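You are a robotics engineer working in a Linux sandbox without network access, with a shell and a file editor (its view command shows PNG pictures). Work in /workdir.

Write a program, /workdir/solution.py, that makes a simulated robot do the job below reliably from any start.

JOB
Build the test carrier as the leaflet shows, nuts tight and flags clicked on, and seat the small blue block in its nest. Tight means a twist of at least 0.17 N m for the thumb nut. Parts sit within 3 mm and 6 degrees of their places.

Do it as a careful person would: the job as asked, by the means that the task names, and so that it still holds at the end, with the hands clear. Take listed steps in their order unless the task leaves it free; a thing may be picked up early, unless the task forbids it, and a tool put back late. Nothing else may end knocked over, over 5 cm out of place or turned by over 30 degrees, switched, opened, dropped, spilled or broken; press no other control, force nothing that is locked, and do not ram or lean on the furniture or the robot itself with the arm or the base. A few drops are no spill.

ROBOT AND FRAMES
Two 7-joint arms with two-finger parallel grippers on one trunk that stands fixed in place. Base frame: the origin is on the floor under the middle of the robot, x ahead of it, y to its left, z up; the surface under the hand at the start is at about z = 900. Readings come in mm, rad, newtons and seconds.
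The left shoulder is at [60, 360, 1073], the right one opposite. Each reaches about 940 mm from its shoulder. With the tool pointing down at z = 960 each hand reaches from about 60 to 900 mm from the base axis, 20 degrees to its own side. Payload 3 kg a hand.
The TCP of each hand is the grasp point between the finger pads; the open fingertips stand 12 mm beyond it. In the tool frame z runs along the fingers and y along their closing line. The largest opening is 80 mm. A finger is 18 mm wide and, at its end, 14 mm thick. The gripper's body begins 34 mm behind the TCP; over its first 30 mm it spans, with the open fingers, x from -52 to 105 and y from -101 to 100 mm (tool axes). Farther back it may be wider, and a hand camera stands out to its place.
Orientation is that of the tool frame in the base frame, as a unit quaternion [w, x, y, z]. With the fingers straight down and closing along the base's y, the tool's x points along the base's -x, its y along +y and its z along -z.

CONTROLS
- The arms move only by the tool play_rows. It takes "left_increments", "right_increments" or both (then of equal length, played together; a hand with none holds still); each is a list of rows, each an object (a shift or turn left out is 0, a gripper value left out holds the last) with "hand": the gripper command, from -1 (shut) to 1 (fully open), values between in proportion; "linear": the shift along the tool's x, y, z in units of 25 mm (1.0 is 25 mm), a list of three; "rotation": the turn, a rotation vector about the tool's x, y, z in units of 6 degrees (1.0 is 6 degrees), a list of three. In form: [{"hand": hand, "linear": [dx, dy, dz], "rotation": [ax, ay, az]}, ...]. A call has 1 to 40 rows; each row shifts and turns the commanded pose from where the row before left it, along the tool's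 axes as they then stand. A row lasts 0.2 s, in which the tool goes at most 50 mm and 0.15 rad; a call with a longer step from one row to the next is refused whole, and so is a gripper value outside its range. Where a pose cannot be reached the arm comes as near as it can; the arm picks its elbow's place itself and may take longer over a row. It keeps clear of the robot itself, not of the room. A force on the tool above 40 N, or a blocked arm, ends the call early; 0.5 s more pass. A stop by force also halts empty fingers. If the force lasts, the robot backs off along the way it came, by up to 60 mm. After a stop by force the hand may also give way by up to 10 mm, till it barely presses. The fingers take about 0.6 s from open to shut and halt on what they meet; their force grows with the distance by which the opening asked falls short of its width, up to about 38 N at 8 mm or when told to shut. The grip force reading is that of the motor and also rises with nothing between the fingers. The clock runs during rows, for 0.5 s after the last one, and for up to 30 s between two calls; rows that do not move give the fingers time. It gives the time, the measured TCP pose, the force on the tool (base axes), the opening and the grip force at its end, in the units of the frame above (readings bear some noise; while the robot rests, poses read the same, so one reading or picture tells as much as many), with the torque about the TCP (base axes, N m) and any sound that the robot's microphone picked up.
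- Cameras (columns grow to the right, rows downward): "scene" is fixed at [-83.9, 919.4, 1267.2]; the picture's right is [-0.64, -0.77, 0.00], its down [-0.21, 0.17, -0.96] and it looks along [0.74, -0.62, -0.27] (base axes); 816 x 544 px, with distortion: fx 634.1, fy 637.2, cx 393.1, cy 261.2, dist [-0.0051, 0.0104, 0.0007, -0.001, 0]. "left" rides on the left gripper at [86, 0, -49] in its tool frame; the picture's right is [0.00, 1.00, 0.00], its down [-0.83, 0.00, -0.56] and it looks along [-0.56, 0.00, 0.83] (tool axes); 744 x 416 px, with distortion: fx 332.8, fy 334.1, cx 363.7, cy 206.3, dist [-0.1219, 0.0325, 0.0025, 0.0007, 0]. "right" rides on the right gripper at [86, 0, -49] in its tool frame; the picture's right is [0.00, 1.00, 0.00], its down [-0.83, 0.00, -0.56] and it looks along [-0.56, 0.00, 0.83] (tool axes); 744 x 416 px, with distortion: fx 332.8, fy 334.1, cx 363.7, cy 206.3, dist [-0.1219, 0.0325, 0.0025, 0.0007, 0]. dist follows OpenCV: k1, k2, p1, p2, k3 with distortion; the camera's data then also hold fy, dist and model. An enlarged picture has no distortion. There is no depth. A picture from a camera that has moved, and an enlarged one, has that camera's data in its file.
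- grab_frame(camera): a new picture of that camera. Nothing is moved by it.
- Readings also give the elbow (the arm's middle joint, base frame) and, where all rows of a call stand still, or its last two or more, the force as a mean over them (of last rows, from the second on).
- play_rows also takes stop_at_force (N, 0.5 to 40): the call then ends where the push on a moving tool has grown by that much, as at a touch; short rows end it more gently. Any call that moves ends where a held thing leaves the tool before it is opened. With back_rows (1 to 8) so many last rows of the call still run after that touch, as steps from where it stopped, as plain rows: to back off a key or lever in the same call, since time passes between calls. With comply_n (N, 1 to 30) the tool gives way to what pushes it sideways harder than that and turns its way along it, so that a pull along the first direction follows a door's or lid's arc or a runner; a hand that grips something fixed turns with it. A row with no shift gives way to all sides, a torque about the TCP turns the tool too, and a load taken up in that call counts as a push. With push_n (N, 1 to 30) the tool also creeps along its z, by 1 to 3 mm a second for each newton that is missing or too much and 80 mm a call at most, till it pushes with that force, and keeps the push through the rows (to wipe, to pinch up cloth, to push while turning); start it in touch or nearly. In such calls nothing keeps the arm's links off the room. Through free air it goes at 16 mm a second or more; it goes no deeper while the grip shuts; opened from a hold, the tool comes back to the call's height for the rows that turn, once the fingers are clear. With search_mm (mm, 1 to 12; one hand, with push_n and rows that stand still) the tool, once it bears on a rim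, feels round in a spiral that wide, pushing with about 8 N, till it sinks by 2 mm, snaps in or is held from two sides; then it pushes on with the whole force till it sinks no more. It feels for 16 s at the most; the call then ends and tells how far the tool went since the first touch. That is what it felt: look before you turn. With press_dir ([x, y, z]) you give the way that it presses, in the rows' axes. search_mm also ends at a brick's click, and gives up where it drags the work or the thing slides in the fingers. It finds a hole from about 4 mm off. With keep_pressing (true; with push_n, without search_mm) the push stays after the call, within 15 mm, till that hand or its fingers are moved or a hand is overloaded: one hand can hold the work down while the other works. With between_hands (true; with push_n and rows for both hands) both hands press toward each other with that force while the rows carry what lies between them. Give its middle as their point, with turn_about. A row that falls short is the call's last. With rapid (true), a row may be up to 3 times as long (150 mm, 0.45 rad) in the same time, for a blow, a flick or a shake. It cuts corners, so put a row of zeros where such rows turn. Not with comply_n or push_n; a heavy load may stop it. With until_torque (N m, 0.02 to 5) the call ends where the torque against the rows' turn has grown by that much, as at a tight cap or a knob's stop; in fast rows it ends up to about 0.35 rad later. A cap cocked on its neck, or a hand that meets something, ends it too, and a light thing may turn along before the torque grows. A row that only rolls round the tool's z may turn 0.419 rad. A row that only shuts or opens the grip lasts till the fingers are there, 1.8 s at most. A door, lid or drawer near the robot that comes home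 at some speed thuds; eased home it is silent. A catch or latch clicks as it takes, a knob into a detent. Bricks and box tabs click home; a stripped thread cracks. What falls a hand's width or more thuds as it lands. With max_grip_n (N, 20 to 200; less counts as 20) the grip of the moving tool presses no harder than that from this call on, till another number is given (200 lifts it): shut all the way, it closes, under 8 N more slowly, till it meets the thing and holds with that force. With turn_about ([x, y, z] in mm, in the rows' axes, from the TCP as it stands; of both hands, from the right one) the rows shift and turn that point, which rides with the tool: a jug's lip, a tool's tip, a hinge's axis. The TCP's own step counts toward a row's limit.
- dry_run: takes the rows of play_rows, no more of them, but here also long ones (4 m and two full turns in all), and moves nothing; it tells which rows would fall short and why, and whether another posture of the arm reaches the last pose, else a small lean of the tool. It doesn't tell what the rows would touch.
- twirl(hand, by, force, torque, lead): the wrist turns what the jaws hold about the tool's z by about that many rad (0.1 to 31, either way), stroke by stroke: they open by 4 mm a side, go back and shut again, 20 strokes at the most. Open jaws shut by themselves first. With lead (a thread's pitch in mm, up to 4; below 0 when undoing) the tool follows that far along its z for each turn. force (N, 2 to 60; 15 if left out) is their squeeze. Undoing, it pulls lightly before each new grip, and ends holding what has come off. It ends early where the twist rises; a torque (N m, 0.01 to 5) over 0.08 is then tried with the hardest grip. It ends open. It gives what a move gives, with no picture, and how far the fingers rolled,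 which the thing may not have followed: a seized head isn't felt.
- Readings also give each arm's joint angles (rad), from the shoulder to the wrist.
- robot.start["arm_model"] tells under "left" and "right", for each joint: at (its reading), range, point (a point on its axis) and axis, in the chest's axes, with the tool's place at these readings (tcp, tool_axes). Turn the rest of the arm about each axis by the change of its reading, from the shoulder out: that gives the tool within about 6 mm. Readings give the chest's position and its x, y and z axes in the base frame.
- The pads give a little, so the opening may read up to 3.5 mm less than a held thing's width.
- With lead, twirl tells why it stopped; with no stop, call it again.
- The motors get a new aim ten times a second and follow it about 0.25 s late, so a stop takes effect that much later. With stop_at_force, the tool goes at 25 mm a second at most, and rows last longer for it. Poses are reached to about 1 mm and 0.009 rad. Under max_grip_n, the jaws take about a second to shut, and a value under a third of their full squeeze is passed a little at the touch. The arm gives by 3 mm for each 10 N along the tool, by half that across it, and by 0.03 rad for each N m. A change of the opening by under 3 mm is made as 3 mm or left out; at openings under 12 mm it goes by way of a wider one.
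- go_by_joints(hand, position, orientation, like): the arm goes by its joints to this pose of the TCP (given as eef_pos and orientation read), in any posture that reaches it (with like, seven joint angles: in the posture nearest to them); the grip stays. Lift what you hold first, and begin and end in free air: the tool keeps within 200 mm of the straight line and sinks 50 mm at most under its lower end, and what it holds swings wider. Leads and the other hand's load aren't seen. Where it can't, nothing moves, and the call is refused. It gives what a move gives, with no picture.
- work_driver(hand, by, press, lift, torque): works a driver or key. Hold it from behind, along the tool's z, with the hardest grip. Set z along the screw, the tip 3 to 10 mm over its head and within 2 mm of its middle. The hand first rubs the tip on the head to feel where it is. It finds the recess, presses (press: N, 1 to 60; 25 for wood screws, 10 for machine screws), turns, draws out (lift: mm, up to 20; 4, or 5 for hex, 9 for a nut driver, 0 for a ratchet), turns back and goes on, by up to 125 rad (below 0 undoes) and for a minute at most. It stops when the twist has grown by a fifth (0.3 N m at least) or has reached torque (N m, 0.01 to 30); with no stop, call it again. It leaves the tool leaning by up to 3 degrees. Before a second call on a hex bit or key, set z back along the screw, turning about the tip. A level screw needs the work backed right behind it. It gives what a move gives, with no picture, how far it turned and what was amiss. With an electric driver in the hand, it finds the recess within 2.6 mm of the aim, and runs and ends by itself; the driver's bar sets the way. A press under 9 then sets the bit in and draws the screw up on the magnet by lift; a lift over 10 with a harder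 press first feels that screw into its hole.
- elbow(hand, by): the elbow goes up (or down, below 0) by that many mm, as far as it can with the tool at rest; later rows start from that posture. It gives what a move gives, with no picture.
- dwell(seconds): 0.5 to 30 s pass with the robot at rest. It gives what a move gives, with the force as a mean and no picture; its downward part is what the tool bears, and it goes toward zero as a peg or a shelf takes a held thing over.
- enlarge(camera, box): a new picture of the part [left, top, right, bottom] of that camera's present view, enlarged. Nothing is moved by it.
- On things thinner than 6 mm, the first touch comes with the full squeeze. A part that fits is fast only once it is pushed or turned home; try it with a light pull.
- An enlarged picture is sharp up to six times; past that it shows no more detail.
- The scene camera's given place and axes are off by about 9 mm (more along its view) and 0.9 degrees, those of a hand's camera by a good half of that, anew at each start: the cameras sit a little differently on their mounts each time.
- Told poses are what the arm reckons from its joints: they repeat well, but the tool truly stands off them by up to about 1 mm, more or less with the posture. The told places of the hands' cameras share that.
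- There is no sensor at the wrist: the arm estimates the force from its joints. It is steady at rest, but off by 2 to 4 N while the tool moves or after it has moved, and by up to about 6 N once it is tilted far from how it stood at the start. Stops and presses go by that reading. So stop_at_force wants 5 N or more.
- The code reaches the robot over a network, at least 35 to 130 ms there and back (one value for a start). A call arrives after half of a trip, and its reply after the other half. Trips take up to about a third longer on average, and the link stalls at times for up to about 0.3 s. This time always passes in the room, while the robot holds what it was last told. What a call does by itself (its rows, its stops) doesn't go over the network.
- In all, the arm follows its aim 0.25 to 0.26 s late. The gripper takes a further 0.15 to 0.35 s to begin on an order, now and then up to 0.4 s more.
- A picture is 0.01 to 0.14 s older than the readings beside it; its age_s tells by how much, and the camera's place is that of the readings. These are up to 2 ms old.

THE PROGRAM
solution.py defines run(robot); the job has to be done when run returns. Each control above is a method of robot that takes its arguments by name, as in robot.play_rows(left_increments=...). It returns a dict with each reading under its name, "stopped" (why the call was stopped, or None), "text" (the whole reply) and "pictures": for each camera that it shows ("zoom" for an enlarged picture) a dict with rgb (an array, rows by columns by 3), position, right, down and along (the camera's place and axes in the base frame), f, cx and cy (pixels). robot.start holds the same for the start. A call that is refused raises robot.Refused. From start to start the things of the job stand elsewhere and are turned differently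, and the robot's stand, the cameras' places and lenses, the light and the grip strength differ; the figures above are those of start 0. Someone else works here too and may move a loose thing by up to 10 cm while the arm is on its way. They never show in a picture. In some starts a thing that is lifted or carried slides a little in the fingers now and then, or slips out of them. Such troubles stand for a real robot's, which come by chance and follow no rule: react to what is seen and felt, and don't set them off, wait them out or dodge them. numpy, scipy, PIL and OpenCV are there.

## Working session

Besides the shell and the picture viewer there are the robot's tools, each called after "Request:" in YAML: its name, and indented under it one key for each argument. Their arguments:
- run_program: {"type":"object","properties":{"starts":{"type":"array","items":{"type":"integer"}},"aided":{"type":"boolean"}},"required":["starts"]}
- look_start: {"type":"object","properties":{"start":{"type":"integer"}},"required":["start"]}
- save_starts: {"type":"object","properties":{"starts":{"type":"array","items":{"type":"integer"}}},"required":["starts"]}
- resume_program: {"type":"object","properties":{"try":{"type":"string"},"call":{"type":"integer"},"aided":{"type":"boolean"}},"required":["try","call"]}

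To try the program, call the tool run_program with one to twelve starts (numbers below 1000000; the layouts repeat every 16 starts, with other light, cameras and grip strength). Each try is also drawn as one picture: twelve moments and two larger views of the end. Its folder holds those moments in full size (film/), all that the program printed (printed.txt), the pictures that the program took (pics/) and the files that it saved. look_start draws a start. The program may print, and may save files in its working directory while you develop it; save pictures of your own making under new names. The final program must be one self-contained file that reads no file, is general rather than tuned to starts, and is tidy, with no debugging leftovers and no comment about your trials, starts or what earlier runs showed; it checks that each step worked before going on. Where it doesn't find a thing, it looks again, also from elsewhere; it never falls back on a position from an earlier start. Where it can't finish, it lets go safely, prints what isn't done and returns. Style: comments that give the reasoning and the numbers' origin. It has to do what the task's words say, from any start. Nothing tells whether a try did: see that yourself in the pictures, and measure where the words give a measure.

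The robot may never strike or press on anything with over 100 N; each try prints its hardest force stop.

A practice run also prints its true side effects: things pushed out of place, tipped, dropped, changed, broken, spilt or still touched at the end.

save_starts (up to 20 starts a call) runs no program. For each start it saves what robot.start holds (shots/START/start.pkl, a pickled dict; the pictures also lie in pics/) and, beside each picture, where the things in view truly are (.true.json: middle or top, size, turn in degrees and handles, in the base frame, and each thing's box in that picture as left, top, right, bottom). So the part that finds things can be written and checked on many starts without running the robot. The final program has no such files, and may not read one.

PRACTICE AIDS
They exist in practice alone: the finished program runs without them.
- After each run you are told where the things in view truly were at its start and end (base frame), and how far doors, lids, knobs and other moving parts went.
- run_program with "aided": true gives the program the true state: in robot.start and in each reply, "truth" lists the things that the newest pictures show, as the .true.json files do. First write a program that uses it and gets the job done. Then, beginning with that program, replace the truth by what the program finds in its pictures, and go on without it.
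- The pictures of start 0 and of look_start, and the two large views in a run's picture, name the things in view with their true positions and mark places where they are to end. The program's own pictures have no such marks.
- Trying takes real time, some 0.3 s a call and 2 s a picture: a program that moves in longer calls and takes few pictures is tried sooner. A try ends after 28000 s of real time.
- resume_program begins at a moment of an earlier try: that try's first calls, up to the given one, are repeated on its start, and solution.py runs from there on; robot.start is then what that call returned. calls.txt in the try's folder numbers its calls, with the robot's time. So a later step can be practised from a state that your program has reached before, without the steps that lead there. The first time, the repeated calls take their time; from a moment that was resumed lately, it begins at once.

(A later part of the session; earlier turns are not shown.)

```bash
cd /workdir && cat src/10_base.py src/20_shapes.py
```

```text
"""Builds the leaflet's test carrier on the belt jig and seats the blue block in its nest.

Every thing on the counter is known by its shape alone. The hand cameras survey the counter,
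and the shapes are found and fitted in their pictures. For each part the program then plans a
grasp that keeps the hand clear, looks again from close by, lifts the part, measures how it sits
in the fingers and where it has to go, lowers it by feel and checks the result in a new picture.

Lengths are in mm and angles in degrees, unless noted. A pose is a 4 x 4 matrix.
"""
import contextlib
import functools
import itertools
from typing import NamedTuple

import cv2
import numpy as np
from scipy.ndimage import binary_erosion, gaussian_filter1d, maximum_filter
from scipy.spatial import KDTree
from scipy.spatial.transform import Rotation

COUNTER = 900.0   # height of the work surface


class Trouble(Exception):
    """A step has not worked; the text says what was seen or felt."""


class Slip(Trouble):
    """A part has left the fingers."""


class Gone(Trouble):
    """A thing has been looked for everywhere in vain."""


# ------------------------------------------------------------------------------------ geometry

def shift(x=0.0, y=0.0, z=0.0):
    pose = np.eye(4)
    pose[:3, 3] = x, y, z
    return pose


def turn(axis, angle):
    i, j = {'x': (1, 2), 'y': (2, 0), 'z': (0, 1)}[axis]
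    pose = np.eye(4)
    pose[i, i] = pose[j, j] = np.cos(np.radians(angle))
    pose[j, i] = np.sin(np.radians(angle))
    pose[i, j] = -pose[j, i]
    return pose


def twist(step):
    """The pose of a small shift (first three entries) and rotation vector (last three, rad)."""
    pose = shift(*step[:3])
    pose[:3, :3] = Rotation.from_rotvec(step[3:]).as_matrix()
    return pose


def inverse(pose):
    back = np.eye(4)
    back[:3, :3] = pose[:3, :3].T
    back[:3, 3] = -pose[:3, 3] @ pose[:3, :3]
    return back


def apply(pose, points):
    return np.asarray(points, float) @ pose[:3, :3].T + pose[:3, 3]


def unit(vectors):
    return vectors / np.maximum(np.linalg.norm(vectors, axis=-1, keepdims=True), 1e-9)


def heading(vector):
    return np.degrees(np.arctan2(vector[1], vector[0]))


def wrap(angle, period=360):
    return (angle + period / 2) % period - period / 2


def raised(pose, height):
    return shift(z=height) @ pose


def apart(a, b):
    """Distance between two poses as seen from above."""
    return np.linalg.norm(a[:2, 3] - b[:2, 3])


class Solid:
    """A box or a cylinder (about its z), given by the pose of its middle and its half sizes."""

    def __init__(self, pose, half, is_round=False):
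        self.pose, self.half, self.is_round = pose, np.array(half, float), is_round
        self.back = inverse(pose)
        reach = np.abs(pose[:3, :3]) @ self.half[:, None]
        self.bounds = pose[:3, 3:] - reach, pose[:3, 3:] + reach

    def distance(self, points):
        """Distance of each point from the surface, negative inside."""
        local = np.abs(apply(self.back, points))
        if self.is_round:
            local = np.stack([np.hypot(local[:, 0], local[:, 1]), local[:, 2]], 1) - self.half[1:]
        else:
            local = local - self.half
        return np.linalg.norm(np.maximum(local, 0), axis=1) + np.minimum(local.max(1), 0)

    def lowest(self, pose):
        """Height of the lowest corner when the solid's owner is at this pose."""
        row = (pose @ self.pose)[2]
        return row[3] - np.abs(row[:3]) @ self.half

    def hides(self, points, eye, grow):
        """Which points the solid, grown by so much all round, hides from the eye."""
        start, half = apply(self.back, points), self.half + grow
        ray = apply(self.back, eye) - start + 1e-9
        low, high = (-half - start) / ray, (half - start) / ray
        enter, leave = np.minimum(low, high).max(1), np.maximum(low, high).min(1)
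        if self.is_round:
            square = (ray[:, :2] ** 2).sum(1)
            middle = -(ray[:, :2] * start[:, :2]).sum(1) / square
            chord = middle ** 2 - ((start[:, :2] ** 2).sum(1) - half[0] ** 2) / square
            chord = np.sqrt(np.maximum(chord, 0))
            enter, leave = np.maximum(enter, middle - chord), np.minimum(leave, middle + chord)
        return np.maximum(enter, 0) < np.minimum(leave, 1)

    def surface(self, step):
        """Points all over the surface, about a step apart."""
        ticks = [np.linspace(-h, h, int(np.ceil(2 * h / step)) + 1) for h in self.half]
        grid = np.stack(np.meshgrid(*ticks), -1).reshape(-1, 3)
        grid = grid[(np.abs(grid) >= self.half - 1e-6).any(1)]
        if self.is_round:
            grid[:, :2] = unit(grid[:, :2]) * np.abs(grid[:, :2]).max(1, keepdims=True)
        return apply(self.pose, grid)


def box(x, y, z, frame=np.eye(4)):
    """A box between the given pairs of limits."""
    limits = np.array([x, y, z], float)
    return Solid(frame @ shift(*limits.mean(1)), np.ptp(limits, axis=1) / 2)


def cylinder(radius, z, x=0.0, y=0.0):
    return Solid(shift(x, y, np.mean(z)), (radius, radius, np.ptp(z) / 2), True)


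# -------------------------------------------------------------------------------------- shapes
# Sizes were measured in close-up pictures of the parts. A shape's origin is the middle of its
# underside. An edge is a table with a row for each point: place, direction and kind.

STEP, DARK_LINE, FAR_SIDE = range(3)   # FAR_SIDE: a rounded rim, sharp only against what is behind
SIDES = (1, -1)


def line(start, end, count, kind=STEP):
    start, end = np.array(start, float), np.array(end, float)
    along = (np.arange(count)[:, None] + 0.5) / count
    return np.c_[start + along * (end - start), np.tile(unit(end - start), (count, 1)),
                 np.full(count, kind)]


def circle(radius, z, count, x=0.0, y=0.0, kind=STEP):
    angle = 2 * np.pi * (np.arange(count) + 0.5) / count
    cos, sin, one = np.cos(angle), np.sin(angle), np.ones(count)
    return np.c_[x + radius * cos, y + radius * sin, z * one, -sin, cos, 0 * one, kind * one]


def rectangle(half_x, half_y, z, step, x=0.0):
    corners = [(x + sx * half_x, sy * half_y, z) for sx, sy in ((1, 1), (-1, 1), (-1, -1), (1, -1))]
    return np.vstack([line(a, b, max(3, round(np.linalg.norm(np.subtract(a, b)) / step)))
                      for a, b in zip(corners, corners[1:] + corners[:1])])


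def carried(pose, edges):
    return np.c_[apply(pose, edges[:, :3]), edges[:, 3:6] @ pose[:3, :3].T, edges[:, 6]]


class Shape:
    """solids: what takes up room and hides things. edges: what shows in a picture.
    columns: upright cylinders (radius, z, x, y), whose outline depends on the eye.
    period: the turn about z that brings the shape back onto itself, 0 for a round one.
    tilts: how it can come to rest after a fall (axis, angle), but for ways that look upright."""

    def __init__(self, name, solids, edges, columns=(), period=0, paint=None, tilts=(), clear=False, step=3):
        self.name, self.solids, self.edges, self.columns = name, solids, np.vstack(edges), columns
        self.period, self.paint, self.tilts, self.clear = period, paint, tilts, clear
        self.points = np.vstack([s.surface(step) for s in solids])
        self.radius = np.linalg.norm(self.points[:, :2], axis=1).max()
        self.height = self.points[:, 2].max()
        self.is_flat = self.height < 6

    def stances(self, levels):
        """The poses in which the shape can rest at these heights, with its middle over the origin."""
        poses = [turn(*tilt) @ shift(z=-self.height / 2) for tilt in (('y', 0), *self.tilts)]
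        return [raised(pose, level - min(solid.lowest(pose) for solid in self.solids))
                for level in levels for pose in poses]

    def hides(self, points, eye, grow):
        hidden = np.zeros(len(points), bool)
        for solid in () if self.clear else self.solids:
            hidden |= solid.hides(points, eye, grow)
        return hidden

    def seen_from(self, eye):
        """The edge points that an eye at this place (in the shape's frame) can see."""
        edges = [self.edges]
        for radius, z, x, y in self.columns:
            towards = eye[:2] - (x, y)
            spread = np.arccos(min(1.0, radius / np.linalg.norm(towards)))
            for angle in np.arctan2(towards[1], towards[0]) + np.array([spread, -spread]):
                foot = x + radius * np.cos(angle), y + radius * np.sin(angle)
                edges.append(line((*foot, z[0]), (*foot, z[1]), 7))
        edges = np.vstack(edges)
        facing = ((eye - edges[:, :3])[:, :2] * np.c_[edges[:, 4], -edges[:, 3]]).sum(1) > 0
        edges = edges[~(facing & (edges[:, 6] == FAR_SIDE))]
        # Edge points lie in the middle of their chamfers, a little inside the solids.
        ray = unit(eye - edges[:, :3])
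        return edges[~self.hides(edges[:, :3] + 1.5 * ray, eye, -0.6)]


class RoundedCube(Shape):
    """A cube with rounded edges, of which only the outline shows sharply."""

    def __init__(self, name, size, rounding, paint):
        half = size / 2
        super().__init__(name, [box((-half, half), (-half, half), (0, size))], [np.zeros((0, 7))], (), 90, paint)
        self.rounding, self.core = rounding, half - rounding

    def seen_from(self, eye):
        edges = []
        for axis, a, b, side in itertools.product(range(3), SIDES, SIDES, SIDES):
            along, outward = np.roll([(1, 0, 0), (0, a, b)], axis, 1)
            middle = self.core * outward + (0, 0, self.height / 2)
            towards = (eye - middle) * (1 - along)
            sine = self.rounding / max(np.linalg.norm(towards), self.rounding)
            normal = sine * unit(towards) + side * np.sqrt(1 - sine ** 2) * np.cross(along, unit(towards))
            if (normal * outward >= 0).all():   # the line of sight grazes this edge's quarter round
                edges.append(line(*[middle + self.rounding * normal + s * self.core * along for s in SIDES], 12))
        return np.vstack(edges)


STUD = 40.0        # the jig's studs and the puck's holes and pins lie this far off the middle
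BELT = 23.0        # height of the pattern on the jig's belt
DECK = 24.0        # height of the belt's top, on which the carrier is built
STUD_TOP = 71.0
REST = 13.0        # bracket and washers wait on rests of this height

JIG = Shape(
    'jig',
    [box((-75, 75), (-50, 50), (0, DECK))] + [cylinder(3, (DECK, STUD_TOP), s * STUD) for s in SIDES],
    # The belt is a tan field of 13 slats between two side strips, with dark gaps.
    [line((x, -20, BELT), (x, 20, BELT), 5, DARK_LINE) for x in (np.arange(12) - 5.5) * 136 / 13]
    + [line((-62, s * 24.68, BELT), (62, s * 24.68, BELT), 14, DARK_LINE) for s in SIDES]
    + [rectangle(67.5, 34.36, BELT, 6)],
    period=180)

REST_BAR = Shape(   # a plate with two crossbars
    'bracket rest',
    [box((-50, 50), (-10, 10), (0, 3))] + [box((s * 23.3, s * 28.7), (-10, 10), (3, REST)) for s in SIDES],
    [rectangle(50, 10, 3, 6)] + [rectangle(2.7, 10, REST, 4, s * 26) for s in SIDES], period=180)

RAIL = Shape(   # a plate with a ridge
    'washer rail', [box((-42.5, 42.5), (-8, 8), (0, 3)), box((-42.5, 42.5), (-2.7, 2.7), (3, REST))],
    [rectangle(42.5, 8, 3, 6), rectangle(42.5, 2.7, REST, 6)], period=180)

ON_RAIL = 27.0   # the washers wait this far from its middle, and are found together with it
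LOADED_RAIL = Shape(
    'rail with the washers', RAIL.solids,
    [rectangle(42.5, 8, 3, 6)]
    + [circle(radius, REST + 2.8, count, s * ON_RAIL) for s in SIDES for radius, count in ((8.8, 24), (3.7, 10))],
    period=180)

BRACKET = Shape(
    'bracket', [box((-54, 54), (-14, 14), (0, 5))],
    [rectangle(53.8, 13.8, 4.8, 4)] + [circle(3.6, 5, 12, s * STUD) for s in SIDES]
    + [line((s * 53.8, -13, 0.2), (s * 53.8, 13, 0.2), 6) for s in SIDES],
    period=180, tilts=[('x', 30), ('x', -30)])   # leaning on its rest

SPACER = Shape(
    'spacer', [cylinder(9, (0, 16))],
    [circle(8.7, 15.7, 28), circle(8.7, 0.3, 28), circle(3.9, 15.7, 12)], [(9, (1, 15), 0, 0)],
    paint='black', tilts=[('y', 90)])

PUCK = Shape(
    'puck',
    [cylinder(50, (0, 8))] + [cylinder(3, (8, 20), 0, s * STUD) for s in SIDES]
    + [box((-27.3, 27.3), (24, 27.3), (8, 24), turn('z', a)) for a in (0, 90, 180, 270)],
    [circle(49.8, 7.8, 56), rectangle(27.3, 27.3, 24, 4), rectangle(24.8, 24.8, 24, 4)]
    + [circle(3.6, 8, 12, s * STUD) for s in SIDES],
    [(3, (9, 19), 0, s * STUD) for s in SIDES], period=180)

WASHER = Shape(
    'washer', [cylinder(9, (0, 3))], [circle(8.8, 2.8, 32), circle(8.8, 0.2, 32), circle(3.7, 2.8, 16)],
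    tilts=[('y', 45)])   # leaning on its rail

NUT = Shape(
    'thumb nut', [cylinder(7.5, (0, 14)), cylinder(12.3, (14, 27))],
    [circle(12, 26.8, 36), circle(12, 14.3, 36), circle(7.2, 0.3, 20), circle(3.8, 26.8, 12)],
    [(12.3, (15, 26), 0, 0), (7.5, (1, 13), 0, 0)], paint='brass',
    tilts=[('y', 71), ('y', 90), ('y', 180)])   # at 71 degrees it lies on its head and neck

FLAG = Shape(
    'flag', [cylinder(7.5, (0, 24.4)), cylinder(6.6, (24.4, 25.6))],
    [circle(6.7, 25.2, 28, kind=FAR_SIDE), circle(7.3, 0.2, 28), circle(3.3, 0, 16)], [(7.5, (1, 23), 0, 0)],
    paint='orange', tilts=[('y', 90), ('y', 180)])

BLOCK = RoundedCube('block', 44.5, 3, 'blue')

# The bar's things that stand higher than the hand's body does when it grasps a part.
CUP = Shape('cup', [cylinder(radius, (z, z + 25)) for radius, z in ((31, 0), (35.5, 25), (41, 50))],
            [circle(40.5, 75, 60)], clear=True, step=4)
MEASURE = Shape('spirit measure', [cylinder(22, (0, 88))], [circle(21.5, 88, 40)])


def leaflet():
    """A board of 420 x 300 that leans back at 62 degrees on a flat foot and a prop, printed with a grid."""
    face = shift(y=-94) @ turn('x', 62)
    marks = [line((-200, v, 0), (200, v, 0), 40, DARK_LINE) for v in (8.5, 97.2, 185.5)]
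    marks += [line((u, 100, 0), (u, 272, 0), 14, DARK_LINE) for u in (-201, -100.5, 0, 100.5, 201)]
    marks += [line((s * 210, 10, 0), (s * 210, 295, 0), 30) for s in SIDES]
    solids = [box((-210, 210), (0, 300), (-4, 0), face), box((-128, 128), (0, 90), (0, 150))]
    foot = [line((s * 210, -94, 2), (s * 210, 96, 2), 40) for s in SIDES]
    return Shape('leaflet', solids, [carried(face, np.vstack(marks))] + foot, step=6)


LEAFLET = leaflet()
# The bar's bottles stand in a row 370 mm behind the leaflet. The hands keep in front of them.
BOTTLES = Shape('bottles', [box((360, 440), (-400, 200), (0, 320))], [np.zeros((0, 7))], clear=True, step=20)
FINGERTIP = 12.0   # beyond the TCP


@functools.cache
def fingers(opening):
    """The fingers in the tool frame: a pad 18 wide and 14 thick, on a shank that flares outward."""
    solids, edges = [], []
    for s in SIDES:
        face = s * opening / 2
        solids += [box((-8.7, 8.7), (face, face + s * 14), (-5, FINGERTIP)),
                   box((-10.5, 10.5), (face + s * 8, face + s * 21), (-15, -5)),
                   box((-10.5, 10.5), (face + s * 12, face + s * 27), (-34, -15))]
        # Three borders of the black pad: its rounded tip, its far corner and its seam with the shank.
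        # They run so that the pad is on their left as the camera sees them.
        for start, end in (((7.83, 1.5, 11 - s / 10), (7.83, 8, 11 - s / 10)), ((-8.5, 7, -4.94), (-8.5, 1, -4.94)),
                           ((8.45, 9.4, 9), (8.45, 9.4, -4))):
            edges.append(line(*[(x, face + s * y, z) for x, y, z in (start, end)[::s]], 12))
    return Shape('fingers', solids, edges)


class Thing:
    """A shape at a place: in the base frame, or in the frame of the thing that it sits on."""

    def __init__(self, shape, pose, on=None):
        self.shape, self.local, self.on = shape, pose, on

    @property
    def pose(self):
        return self.local if self.on is None else self.on.pose @ self.local

    def put(self, pose, on=None):
        self.local, self.on = pose if on is None else inverse(on.pose) @ pose, on

    def carriers(self):
        """The thing itself and all that it moves with."""
        return [self] + (self.on.carriers() if self.on else [])

    def points(self):
        return apply(self.pose, self.shape.points)

    def hides(self, points, eye, grow):
        back = inverse(self.pose)
        return self.shape.hides(apply(back, points), apply(back, eye), grow)

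    def middle(self):
        return apply(self.pose, (0, 0, self.shape.height / 2))

    def is_upright(self):
        return self.pose[2, 2] > 0.97   # within 14 degrees

    def is_lying(self):
        return abs(self.pose[2, 2]) < 0.5

    def depths(self, other):
        """How deep each point of the thing's surface lies in another thing."""
        if apart(self.pose, other.pose) > self.shape.radius + other.shape.radius + self.shape.height:
            return np.array([-np.inf])
        points = apply(inverse(other.pose), self.points())
        return -np.min([solid.distance(points) for solid in other.shape.solids], 0)

    def overlaps(self, other):
        """Whether a good part of the thing would be inside the other one, or is that one again."""
        if self.shape is other.shape and np.linalg.norm((self.middle() - other.middle())[:2]) < 8:
            return True
        return np.mean(self.depths(other) > 1.5) > 0.05

    def can_rest(self, things):
        """Whether the thing could stay as it is among these things: it sticks in none of them and
        it stands on one or on the counter. A washer can only stay tilted against its rail."""
        lowest = self.points()[:, 2].min()
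        if lowest < COUNTER - 2.5 or any(map(self.overlaps, things)):
            return False
        is_on_counter = lowest < COUNTER + 2.5
        if self.shape is WASHER and not self.is_upright():
            return is_on_counter and any(self.depths(thing).max() > -2.5 for thing in things if thing.shape is RAIL)
        lowered = Thing(self.shape, raised(self.pose, -2.5))
        return is_on_counter or any(lowered.depths(thing).max() > 0 for thing in things)


def assembly(base, things):
    """One shape, in the base's frame, of the base and those of the things that sit on it."""
    solids, edges = [], []
    for thing in things:
        if base in thing.carriers():
            pose = inverse(base.pose) @ thing.pose
            solids += [Solid(pose @ solid.pose, solid.half, solid.is_round) for solid in thing.shape.solids]
            edges.append(carried(pose, thing.shape.edges))
    return Shape(base.shape.name, solids, edges, period=360)
```

```bash
cd /workdir && cat src/30_vision.py
```

```text
# -------------------------------------------------------------------------------------- seeing

CAMERA_SLANT = 34   # a hand's camera looks this far off the fingers' direction
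# A thing matches with 0.8 to 1 if its pose is right and it shows well, with about 0.5 if it is
# there but a little different, and with up to 0.3 if it is not there at all.
SURE_MATCH, GOOD_MATCH, PRESENT = 0.78, 0.62, 0.42


def nominal_mount():
    """A hand camera's pose in the tool frame as the robot's description gives it."""
    mount = shift(86, 0, -49)
    mount[:3, :3] = unit(np.array([[0, 1, 0], [-0.83, 0, -0.56], [-0.56, 0, 0.83]])).T
    return mount


def sample(image, pixels):
    pixels = pixels.astype(np.float32)
    return cv2.remap(image, pixels[..., 0], pixels[..., 1], cv2.INTER_LINEAR, borderMode=cv2.BORDER_REPLICATE)


class View:
    """An undistorted picture from a hand camera, with the tool's pose when it was taken."""

    def __init__(self, picture, tool, camera, opening):
        self.tool, self.camera = tool, camera
        self.fingers = Thing(fingers(round(opening, 1)), tool)
        self.lens = np.array([[picture['f'], 0, picture['cx']], [0, picture['f'], picture['cy']], [0, 0, 1]])
        self.image = cv2.GaussianBlur(picture['rgb'].astype(np.float32), (0, 0), 0.8) + 12   # never black

    @property
    def pose(self):
        return self.tool @ self.camera.local

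    def project(self, points):
        """Pixels and depths of points of the base frame."""
        local = apply(inverse(self.pose), points) @ self.lens.T
        return local[:, :2] / np.maximum(local[:, 2:], 1e-3), local[:, 2]

    def rays(self, pixels):
        return np.c_[pixels, np.ones(len(pixels))] @ np.linalg.inv(self.lens).T @ self.pose[:3, :3].T

    def hidden(self, points, things, grow):
        hidden = np.zeros(len(points), bool)
        for thing in things:
            hidden |= thing.hides(points, self.pose[:3, 3], grow)
        return hidden

    def visible_edges(self, thing, others):
        """Places, directions and kinds of those edge points of a thing that this picture shows."""
        edges = carried(thing.pose, thing.shape.seen_from(apply(inverse(thing.pose), self.pose[:3, 3])))
        points, along = edges[:, :3], edges[:, 3:6]
        pixels, depth = self.project(points)
        shown = (depth > 20) & (pixels > 4).all(1) & (pixels < np.array(self.image.shape[1::-1]) - 5).all(1)
        shown &= np.linalg.norm(np.cross(unit(points - self.pose[:3, 3]), along), axis=1) > 0.15   # not end-on
        lifted = points + 2 * unit(self.pose[:3, 3] - points)   # clear of what the thing stands on
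        shown &= ~self.hidden(lifted, [t for t in (self.fingers, *others) if t is not thing], 0.7)
        return points[shown], along[shown], edges[shown, 6]

    def trace(self, points, along, kinds, reach):
        """Looks across each expected edge point, up to reach mm either way, for the real edge.
        Gives the normal of the plane through the eye and that edge, the size of a pixel there,
        and whether there is an edge at all."""
        pixels, depth = self.project(points)
        ahead = unit(self.project(points + 0.1 * along)[0] - pixels)
        across = np.c_[ahead[:, 1], -ahead[:, 0]]
        size = depth / self.lens[0, 0]
        span = max(2.5, reach / np.median(size))
        offsets = np.arange(-int(span) - 4, int(span) + 4.1, 0.5)
        spots = pixels[:, None] + across[:, None] * offsets[:, None]
        profile = np.mean([sample(self.image, spots + k * ahead[:, None]) for k in range(-2, 3)], 0)
        profile /= profile.mean((1, 2), keepdims=True)   # contrast counts, not the light's strength
        step = np.linalg.norm(np.gradient(profile, 0.5, axis=1), axis=2) / np.sqrt(3)
        width = max(1.5, 0.8 / np.median(size))
        ridge = gaussian_filter1d(profile.mean(2), width, axis=1, order=2) * 2 * width
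        response = np.where((kinds == DARK_LINE)[:, None], ridge, step)
        peaks = (response == maximum_filter(response, (1, 3))) & (np.abs(offsets) <= span)
        # The root lets a faint edge where it is expected win over a bold one farther off.
        best = (np.sqrt(np.maximum(response, 0)) * np.exp(-(offsets / span) ** 2) * peaks).argmax(1)
        best, rows = np.clip(best, 1, len(offsets) - 2), np.arange(len(points))
        before, peak, after = (response[rows, best + k] for k in (-1, 0, 1))
        found = offsets[best] + 0.25 * (before - after) / np.minimum(before - 2 * peak + after, -1e-9)
        is_edge = peaks[rows, best] & (peak > 0.012)   # about three times the pictures' grain
        return unit(np.cross(self.rays(pixels + found[:, None] * across), along)), size, is_edge


def fit(sightings, freedom, reaches, others=()):
    """Moves things and cameras till the things' edges lie on those in the pictures.

    sightings: pairs of a view and a thing in it. freedom: for each thing or camera that may move,
    how far it may be off along and about its own x, y and z. reaches: how far edges are looked
    for, in one round after another. Gives the share of the edge points that match in the end."""
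    loose = list(freedom)
    spread = np.concatenate([np.r_[freedom[t][:3], np.radians(freedom[t][3:])] for t in loose]) + 1e-6
    moved = np.zeros(len(spread))
    for reach in (*reaches, reaches[-1]):
        misses, slopes, sizes, expected = [], [], [], 0
        for view, thing in sightings:
            points, along, kinds = view.visible_edges(thing, others)
            if len(points) < 6:
                continue
            expected += len(points)
            normals, size, is_edge = view.trace(points, along, kinds, reach)
            points, normals = points[is_edge], normals[is_edge]
            slope = np.zeros((len(points), len(loose), 6))
            for mover, pose, sign in [(t, t.pose, 1) for t in thing.carriers()] + [(view.camera, view.pose, -1)]:
                if mover in freedom:
                    own = normals @ pose[:3, :3]
                    slope[:, loose.index(mover)] = sign * np.c_[own, np.cross(apply(inverse(pose), points), own)]
            misses.append(((points - view.pose[:3, 3]) * normals).sum(1))
            slopes.append(slope.reshape(len(points), len(spread)))
            sizes.append(size[is_edge])
        if expected < 12:
            return 0.0
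        miss, slope = np.concatenate(misses), np.vstack(slopes)
        noise = np.hypot(0.15, 0.35 * np.concatenate(sizes))   # the shape's own error and the picture's
        step = np.zeros(len(spread))
        for tolerance in (reach, reach / 2, reach / 4, reach / 8):
            weight = 1 / (1 + ((miss + slope @ step) / np.maximum(1.5 * noise, tolerance)) ** 2) ** 2
            weight /= 4 * noise ** 2   # neighbouring points err alike: about four count as one
            step = -np.linalg.solve((slope.T * weight) @ slope + np.diag(spread ** -2),
                                    (slope.T * weight) @ miss + moved / spread ** 2)
        moved += step
        for mover, change in zip(loose, step.reshape(-1, 6)):
            mover.local = mover.local @ twist(change)
    return np.sum(np.abs(miss + slope @ step) < 2.5 * noise) / expected


def is_in_view(thing, views, others):
    """Whether the views would show enough of a thing to tell if it is there."""
    return sum(len(view.visible_edges(thing, others)[0]) for view in views) >= 20


def settle(thing, views, others, reach=4.0, rings=2):
    """Slides a thing that rests on something level into the place where the views show it. From
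    over 2 mm off a fit may catch on the wrong edges, so it starts anew from rings round about."""
    def attempt(start):
        frame = Thing(None, shift(*start[:3, 3]))
        thing.put(start, frame)
        freedom = {frame: (reach, reach, 0.5, 0, 0, 4)}   # the camera's height is a little uncertain too
        match = fit([(view, thing) for view in views], freedom, (reach, reach * 0.6, reach * 0.35), others)
        return match, raised(thing.pose, start[2, 3] - thing.pose[2, 3])

    first = thing.pose
    match, pose = attempt(first)
    for ring in range(1, rings + 1):
        if match < SURE_MATCH:
            steps = [turn('z', angle)[:2, 0] * 3.5 * ring for angle in range(0, 360, 60 // ring)]
            best = max((attempt(shift(*step) @ first) for step in steps), key=lambda result: result[0])
            match, pose = best if best[0] >= SURE_MATCH else (match, pose)
    thing.put(pose)
    return match


def lean(thing, views, others, level_match):
    """Tilts a thing, if the views clearly show that it leans on something. Gives the match."""
    level, middle = thing.pose, shift(*thing.middle())
    results = [(level_match + 0.1, level_match, level)]
    for tilt in [np.eye(4)] + [turn(axis, 15 * s) for axis in 'xy' for s in SIDES]:
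        frame = Thing(None, middle)
        thing.put(middle @ tilt @ inverse(middle) @ level, frame)
        match = fit([(view, thing) for view in views], {frame: (3, 3, 3, 10, 10, 4)}, (4, 2.5, 1.5, 1), others)
        if thing.pose[:3, 2] @ level[:3, 2] < np.cos(np.radians(4)) and thing.can_rest(others):
            results.append((match, match, thing.pose))
    _, match, pose = max(results, key=lambda result: result[0])
    if not thing.shape.period and abs(pose[2, 2]) < 0.99:   # a round thing keeps its y level
        pose = pose @ turn('z', heading(-pose[2]))
    thing.put(pose)
    return match


def find_fingers(views):
    """Corrects a camera's place on its mount by where it sees the hand's own fingers. Of all
    places within four times its stated error, that one wins at which it is dark inside the pads'
    borders and light outside. Darkness counts more, as the grey shanks have light outside too."""
    view = views[0]
    brightest = cv2.GaussianBlur(np.max([v.image.mean(2) for v in views], 0), (0, 0), 1.5)
    edges, mount = view.fingers.shape.edges, view.camera.local
    inward = 1.2 * unit(np.cross(edges[:, :3] - mount[:3, 3], edges[:, 3:6]))
    ticks = [np.arange(-most, most + 1, 1.25) for most in (12.5, 12.5, 25)]
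    errors, score = np.stack(np.meshgrid(*ticks), -1).reshape(-1, 1, 3), 0
    for side, weight in ((1, -1.5), (-1, 1)):
        local = (apply(inverse(mount), edges[:, :3] + side * inward) - errors) @ view.lens.T
        score += weight * np.log(sample(brightest, local[..., :2] / local[..., 2:])).mean(1)
    view.camera.local = mount @ shift(*errors[score.argmax(), 0])
    return fit([(v, v.fingers) for v in views], {view.camera: (3, 3, 3, 0.3, 0.3, 0.3)}, (2, 1, 0.6))


class Overhead:
    """Several views laid over one another as seen from straight above. For a chosen height, what
    lies at that height falls on the same spot in all of them, and everything else is smeared."""
    CELL = 2   # mm

    def __init__(self, views, x, y, others):
        self.views, self.others, self.layers = views, others, {}
        self.corner = np.array([x[0], y[0]])
        self.size = int((x[1] - x[0]) / self.CELL), int((y[1] - y[0]) / self.CELL)
        self.cells = np.stack(np.meshgrid(*map(np.arange, self.size)), -1) * self.CELL + self.corner
        self.sources = [self.source(view) for view in views]

    def source(self, view):
        """The picture's logarithm, balanced to the pale counter, and where it shows the counter."""
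        height, width = view.image.shape[:2]
        pixels = np.stack(np.meshgrid(np.arange(2, width, 4), np.arange(2, height, 4)), -1)
        rays, eye = view.rays(pixels.reshape(-1, 2)), view.pose[:3, 3]
        floor = eye + rays * (COUNTER + 10 - eye[2]) / np.minimum(rays[:, 2:], -1e-3)
        free = ~view.hidden(floor, [view.fingers], 3) & ~view.hidden(floor, self.others, 1)
        free = cv2.resize(free.reshape(pixels.shape[:2]).astype(np.float32), (width, height))
        image = np.log(view.image)
        flat = image[::4, ::4].reshape(-1, 3)
        return image - np.median(flat[flat.sum(1) > np.median(flat.sum(1))], 0), free

    def layer(self, z):
        """At height z: the edges (their doubled direction as a complex number, so that light on
        dark counts like dark on light), the mean colour, and how many views show each cell."""
        if z not in self.layers:
            edges, colour, count = 0, 0, 0
            fine = (self.size[0] * self.CELL, self.size[1] * self.CELL)
            first = self.corner - (self.CELL - 1) / 2
            for view, (image, free) in zip(self.views, self.sources):
                plane = view.lens @ (inverse(view.pose) @ shift(*first, z))[:3, [0, 1, 3]]
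                flags = cv2.INTER_LINEAR | cv2.WARP_INVERSE_MAP
                flat = cv2.warpPerspective(image, plane, fine, flags=flags, borderMode=cv2.BORDER_REPLICATE)
                shown = self.coarse(cv2.warpPerspective(free, plane, fine, flags=flags)) > 0.99
                dx, dy = (cv2.Sobel(flat, -1, *order, scale=1 / 8) for order in ((1, 0), (0, 1)))
                xx, yy, xy = (self.coarse(product).mean(2) for product in (dx * dx, dy * dy, dx * dy))
                # A step of 1.5 % per mm counts half: less is grain or a soft shadow.
                edges = edges + shown * (yy - xx - 2j * xy) / (xx + yy + 0.015 ** 2)
                colour = colour + shown[..., None] * self.coarse(flat)
                count = count + shown
            self.layers[z] = edges / np.maximum(count, 1), colour / np.maximum(count, 1)[..., None], count
        return self.layers[z]

    def coarse(self, image):
        return cv2.resize(image, self.size, interpolation=cv2.INTER_AREA)

    def gather(self, image, points, weights):
        """For each cell, the weighted sum of the image at these offsets from it."""
        reach = int(np.abs(points).max() / self.CELL) + 2
        kernel = np.zeros((2 * reach + 1,) * 2, np.float32)
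        column, row = (points / self.CELL + reach).T
        for up, right in itertools.product((0, 1), repeat=2):
            share = np.abs(1 - up - row % 1) * np.abs(1 - right - column % 1)
            np.add.at(kernel, (row.astype(int) + up, column.astype(int) + right), weights * share)
        return cv2.filter2D(image.astype(np.float32), -1, kernel, borderType=cv2.BORDER_CONSTANT)

    def edge_score(self, shape, stance):
        """How well the shape's edges, as seen from above, match at each cell: up to 1."""
        edges = carried(stance, shape.seen_from(apply(inverse(stance), (0.1, 0.1, 1e5))))
        edges = edges[np.abs(edges[:, 5]) < 0.6]   # steep ones show as points
        points, doubled = edges[:, :3], np.exp(2j * np.radians(heading(edges[:, 3:5].T)))
        heights, score = self.CELL * np.round(points[:, 2] / self.CELL), 0
        for z in np.unique(heights):
            field, here = self.layer(z)[0], heights == z
            score = score + self.gather(field.real, points[here, :2], doubled[here].real)
            score = score + self.gather(field.imag, points[here, :2], doubled[here].imag)
        return score / len(points)

    def paint_score(self, shape, stance):
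        """How much more of the shape's colour there is in its place than round about: up to 1."""
        points = apply(stance, shape.points)
        red, green, blue = np.moveaxis(self.layer(self.CELL * np.round(points[:, 2].mean() / self.CELL))[1], -1, 0)
        paint = np.clip(PAINTS[shape.paint](red - green, green - blue, (red + green + blue) / 3), 0, 1)
        inner = points[:, :2] * 0.7
        outer = points[:, :2] + unit(points[:, :2]) * (8 + shape.height / 2)
        outer = outer[shape.solids[0].distance(apply(inverse(stance), np.c_[outer, points[:, 2]])) > 6]
        return self.gather(paint, inner, 1 / len(inner)) - self.gather(paint, outer, 1 / len(outer))

    def candidates(self, shape, stance, yaws=None):
        """Poses of a shape that stands like stance, the likeliest first, each with its score."""
        if yaws is None:   # steps that move the shape's far points by less than two cells
            period = shape.period or (360 if abs(stance[2, 2]) < 0.99 else 1)
            yaws = np.arange(0, period, min(15, 200 / shape.radius))
        best, best_yaw = np.full(self.size[::-1], -9.0), np.zeros(self.size[::-1])
        for yaw in yaws:
            turned = turn('z', yaw) @ stance
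            score = self.edge_score(shape, turned)
            if shape.paint:
                score = (score + self.paint_score(shape, turned)) / 2
            best_yaw[score > best] = yaw
            best = np.maximum(best, score)
        rows, columns = np.nonzero((best == maximum_filter(best, 9)) & (best > 0.25))
        order = np.argsort(-best[rows, columns])
        for cell in zip(rows[order], columns[order]):
            yield shift(*self.cells[cell]) @ turn('z', best_yaw[cell]) @ stance, best[cell]

    def bare_counter(self, things):
        """Places on the bare counter, 20 mm apart, and points all along its bounds: its edge, the drip
        trays and all else that is not plain and pale. Among these things there is only counter."""
        edges, colour, count = self.layer(COUNTER)
        bare = np.uint8((np.abs(colour).max(2) < 0.3) & (np.abs(edges) < 0.35) & (count > 0))
        places = np.int32([(thing.pose[:2, 3] - self.corner) / self.CELL for thing in things])
        cv2.fillConvexPoly(bare, cv2.convexHull(places), 1)
        inner = binary_erosion(bare)
        return self.cells[::10, ::10][inner[::10, ::10]], self.cells[bare > inner]

    def find(self, shape, count, known, stances=None, may_lean=False, yaws=None, least=1.15):
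        """Up to count things of this shape besides the known ones. Each is judged by its score
        and the share of its edges that match; real parts get 1.3 to 1.8 in all."""
        def is_possible(guess):
            return guess[0].can_rest(known) if may_lean else not any(map(guess[0].overlaps, known))

        def ranked(entries):
            return sorted(entries, key=lambda entry: -entry[0] - entry[1])

        found, things = [], []
        for stance in stances or [shift(z=COUNTER)]:
            guesses = ((Thing(shape, pose), score) for pose, score in self.candidates(shape, stance, yaws))
            for thing, score in itertools.islice(filter(is_possible, guesses), count + 2):
                found.append((score, settle(thing, self.views, known, max(4.0, shape.radius / 30), 0), thing))
        if may_lean:
            found = [(score, lean(thing, self.views, known, match), thing) for score, match, thing in ranked(found)[:6]]
        for score, match, thing in ranked(found):
            if score + match >= least and not any(map(thing.overlaps, things + known)):
                things.append(thing)
        return things[:count]


# How surely a colour is a part's, from the logarithms of red over green, green over blue and the
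# brightness, all against the counter's. The limits lie midway between the parts' colours.
PAINTS = {
    'orange': lambda rg, gb, light: np.minimum((rg - 0.25) / 0.15, (gb - 0.2) / 0.2),
    'brass': lambda rg, gb, light: np.minimum((0.4 - rg) / 0.1, (gb - 0.2) / 0.25),
    'blue': lambda rg, gb, light: (-rg - 0.35) / 0.25,
    'black': lambda rg, gb, light: np.minimum((-light - 0.4) / 0.4, (0.45 - np.hypot(rg, gb)) / 0.2),
}
```

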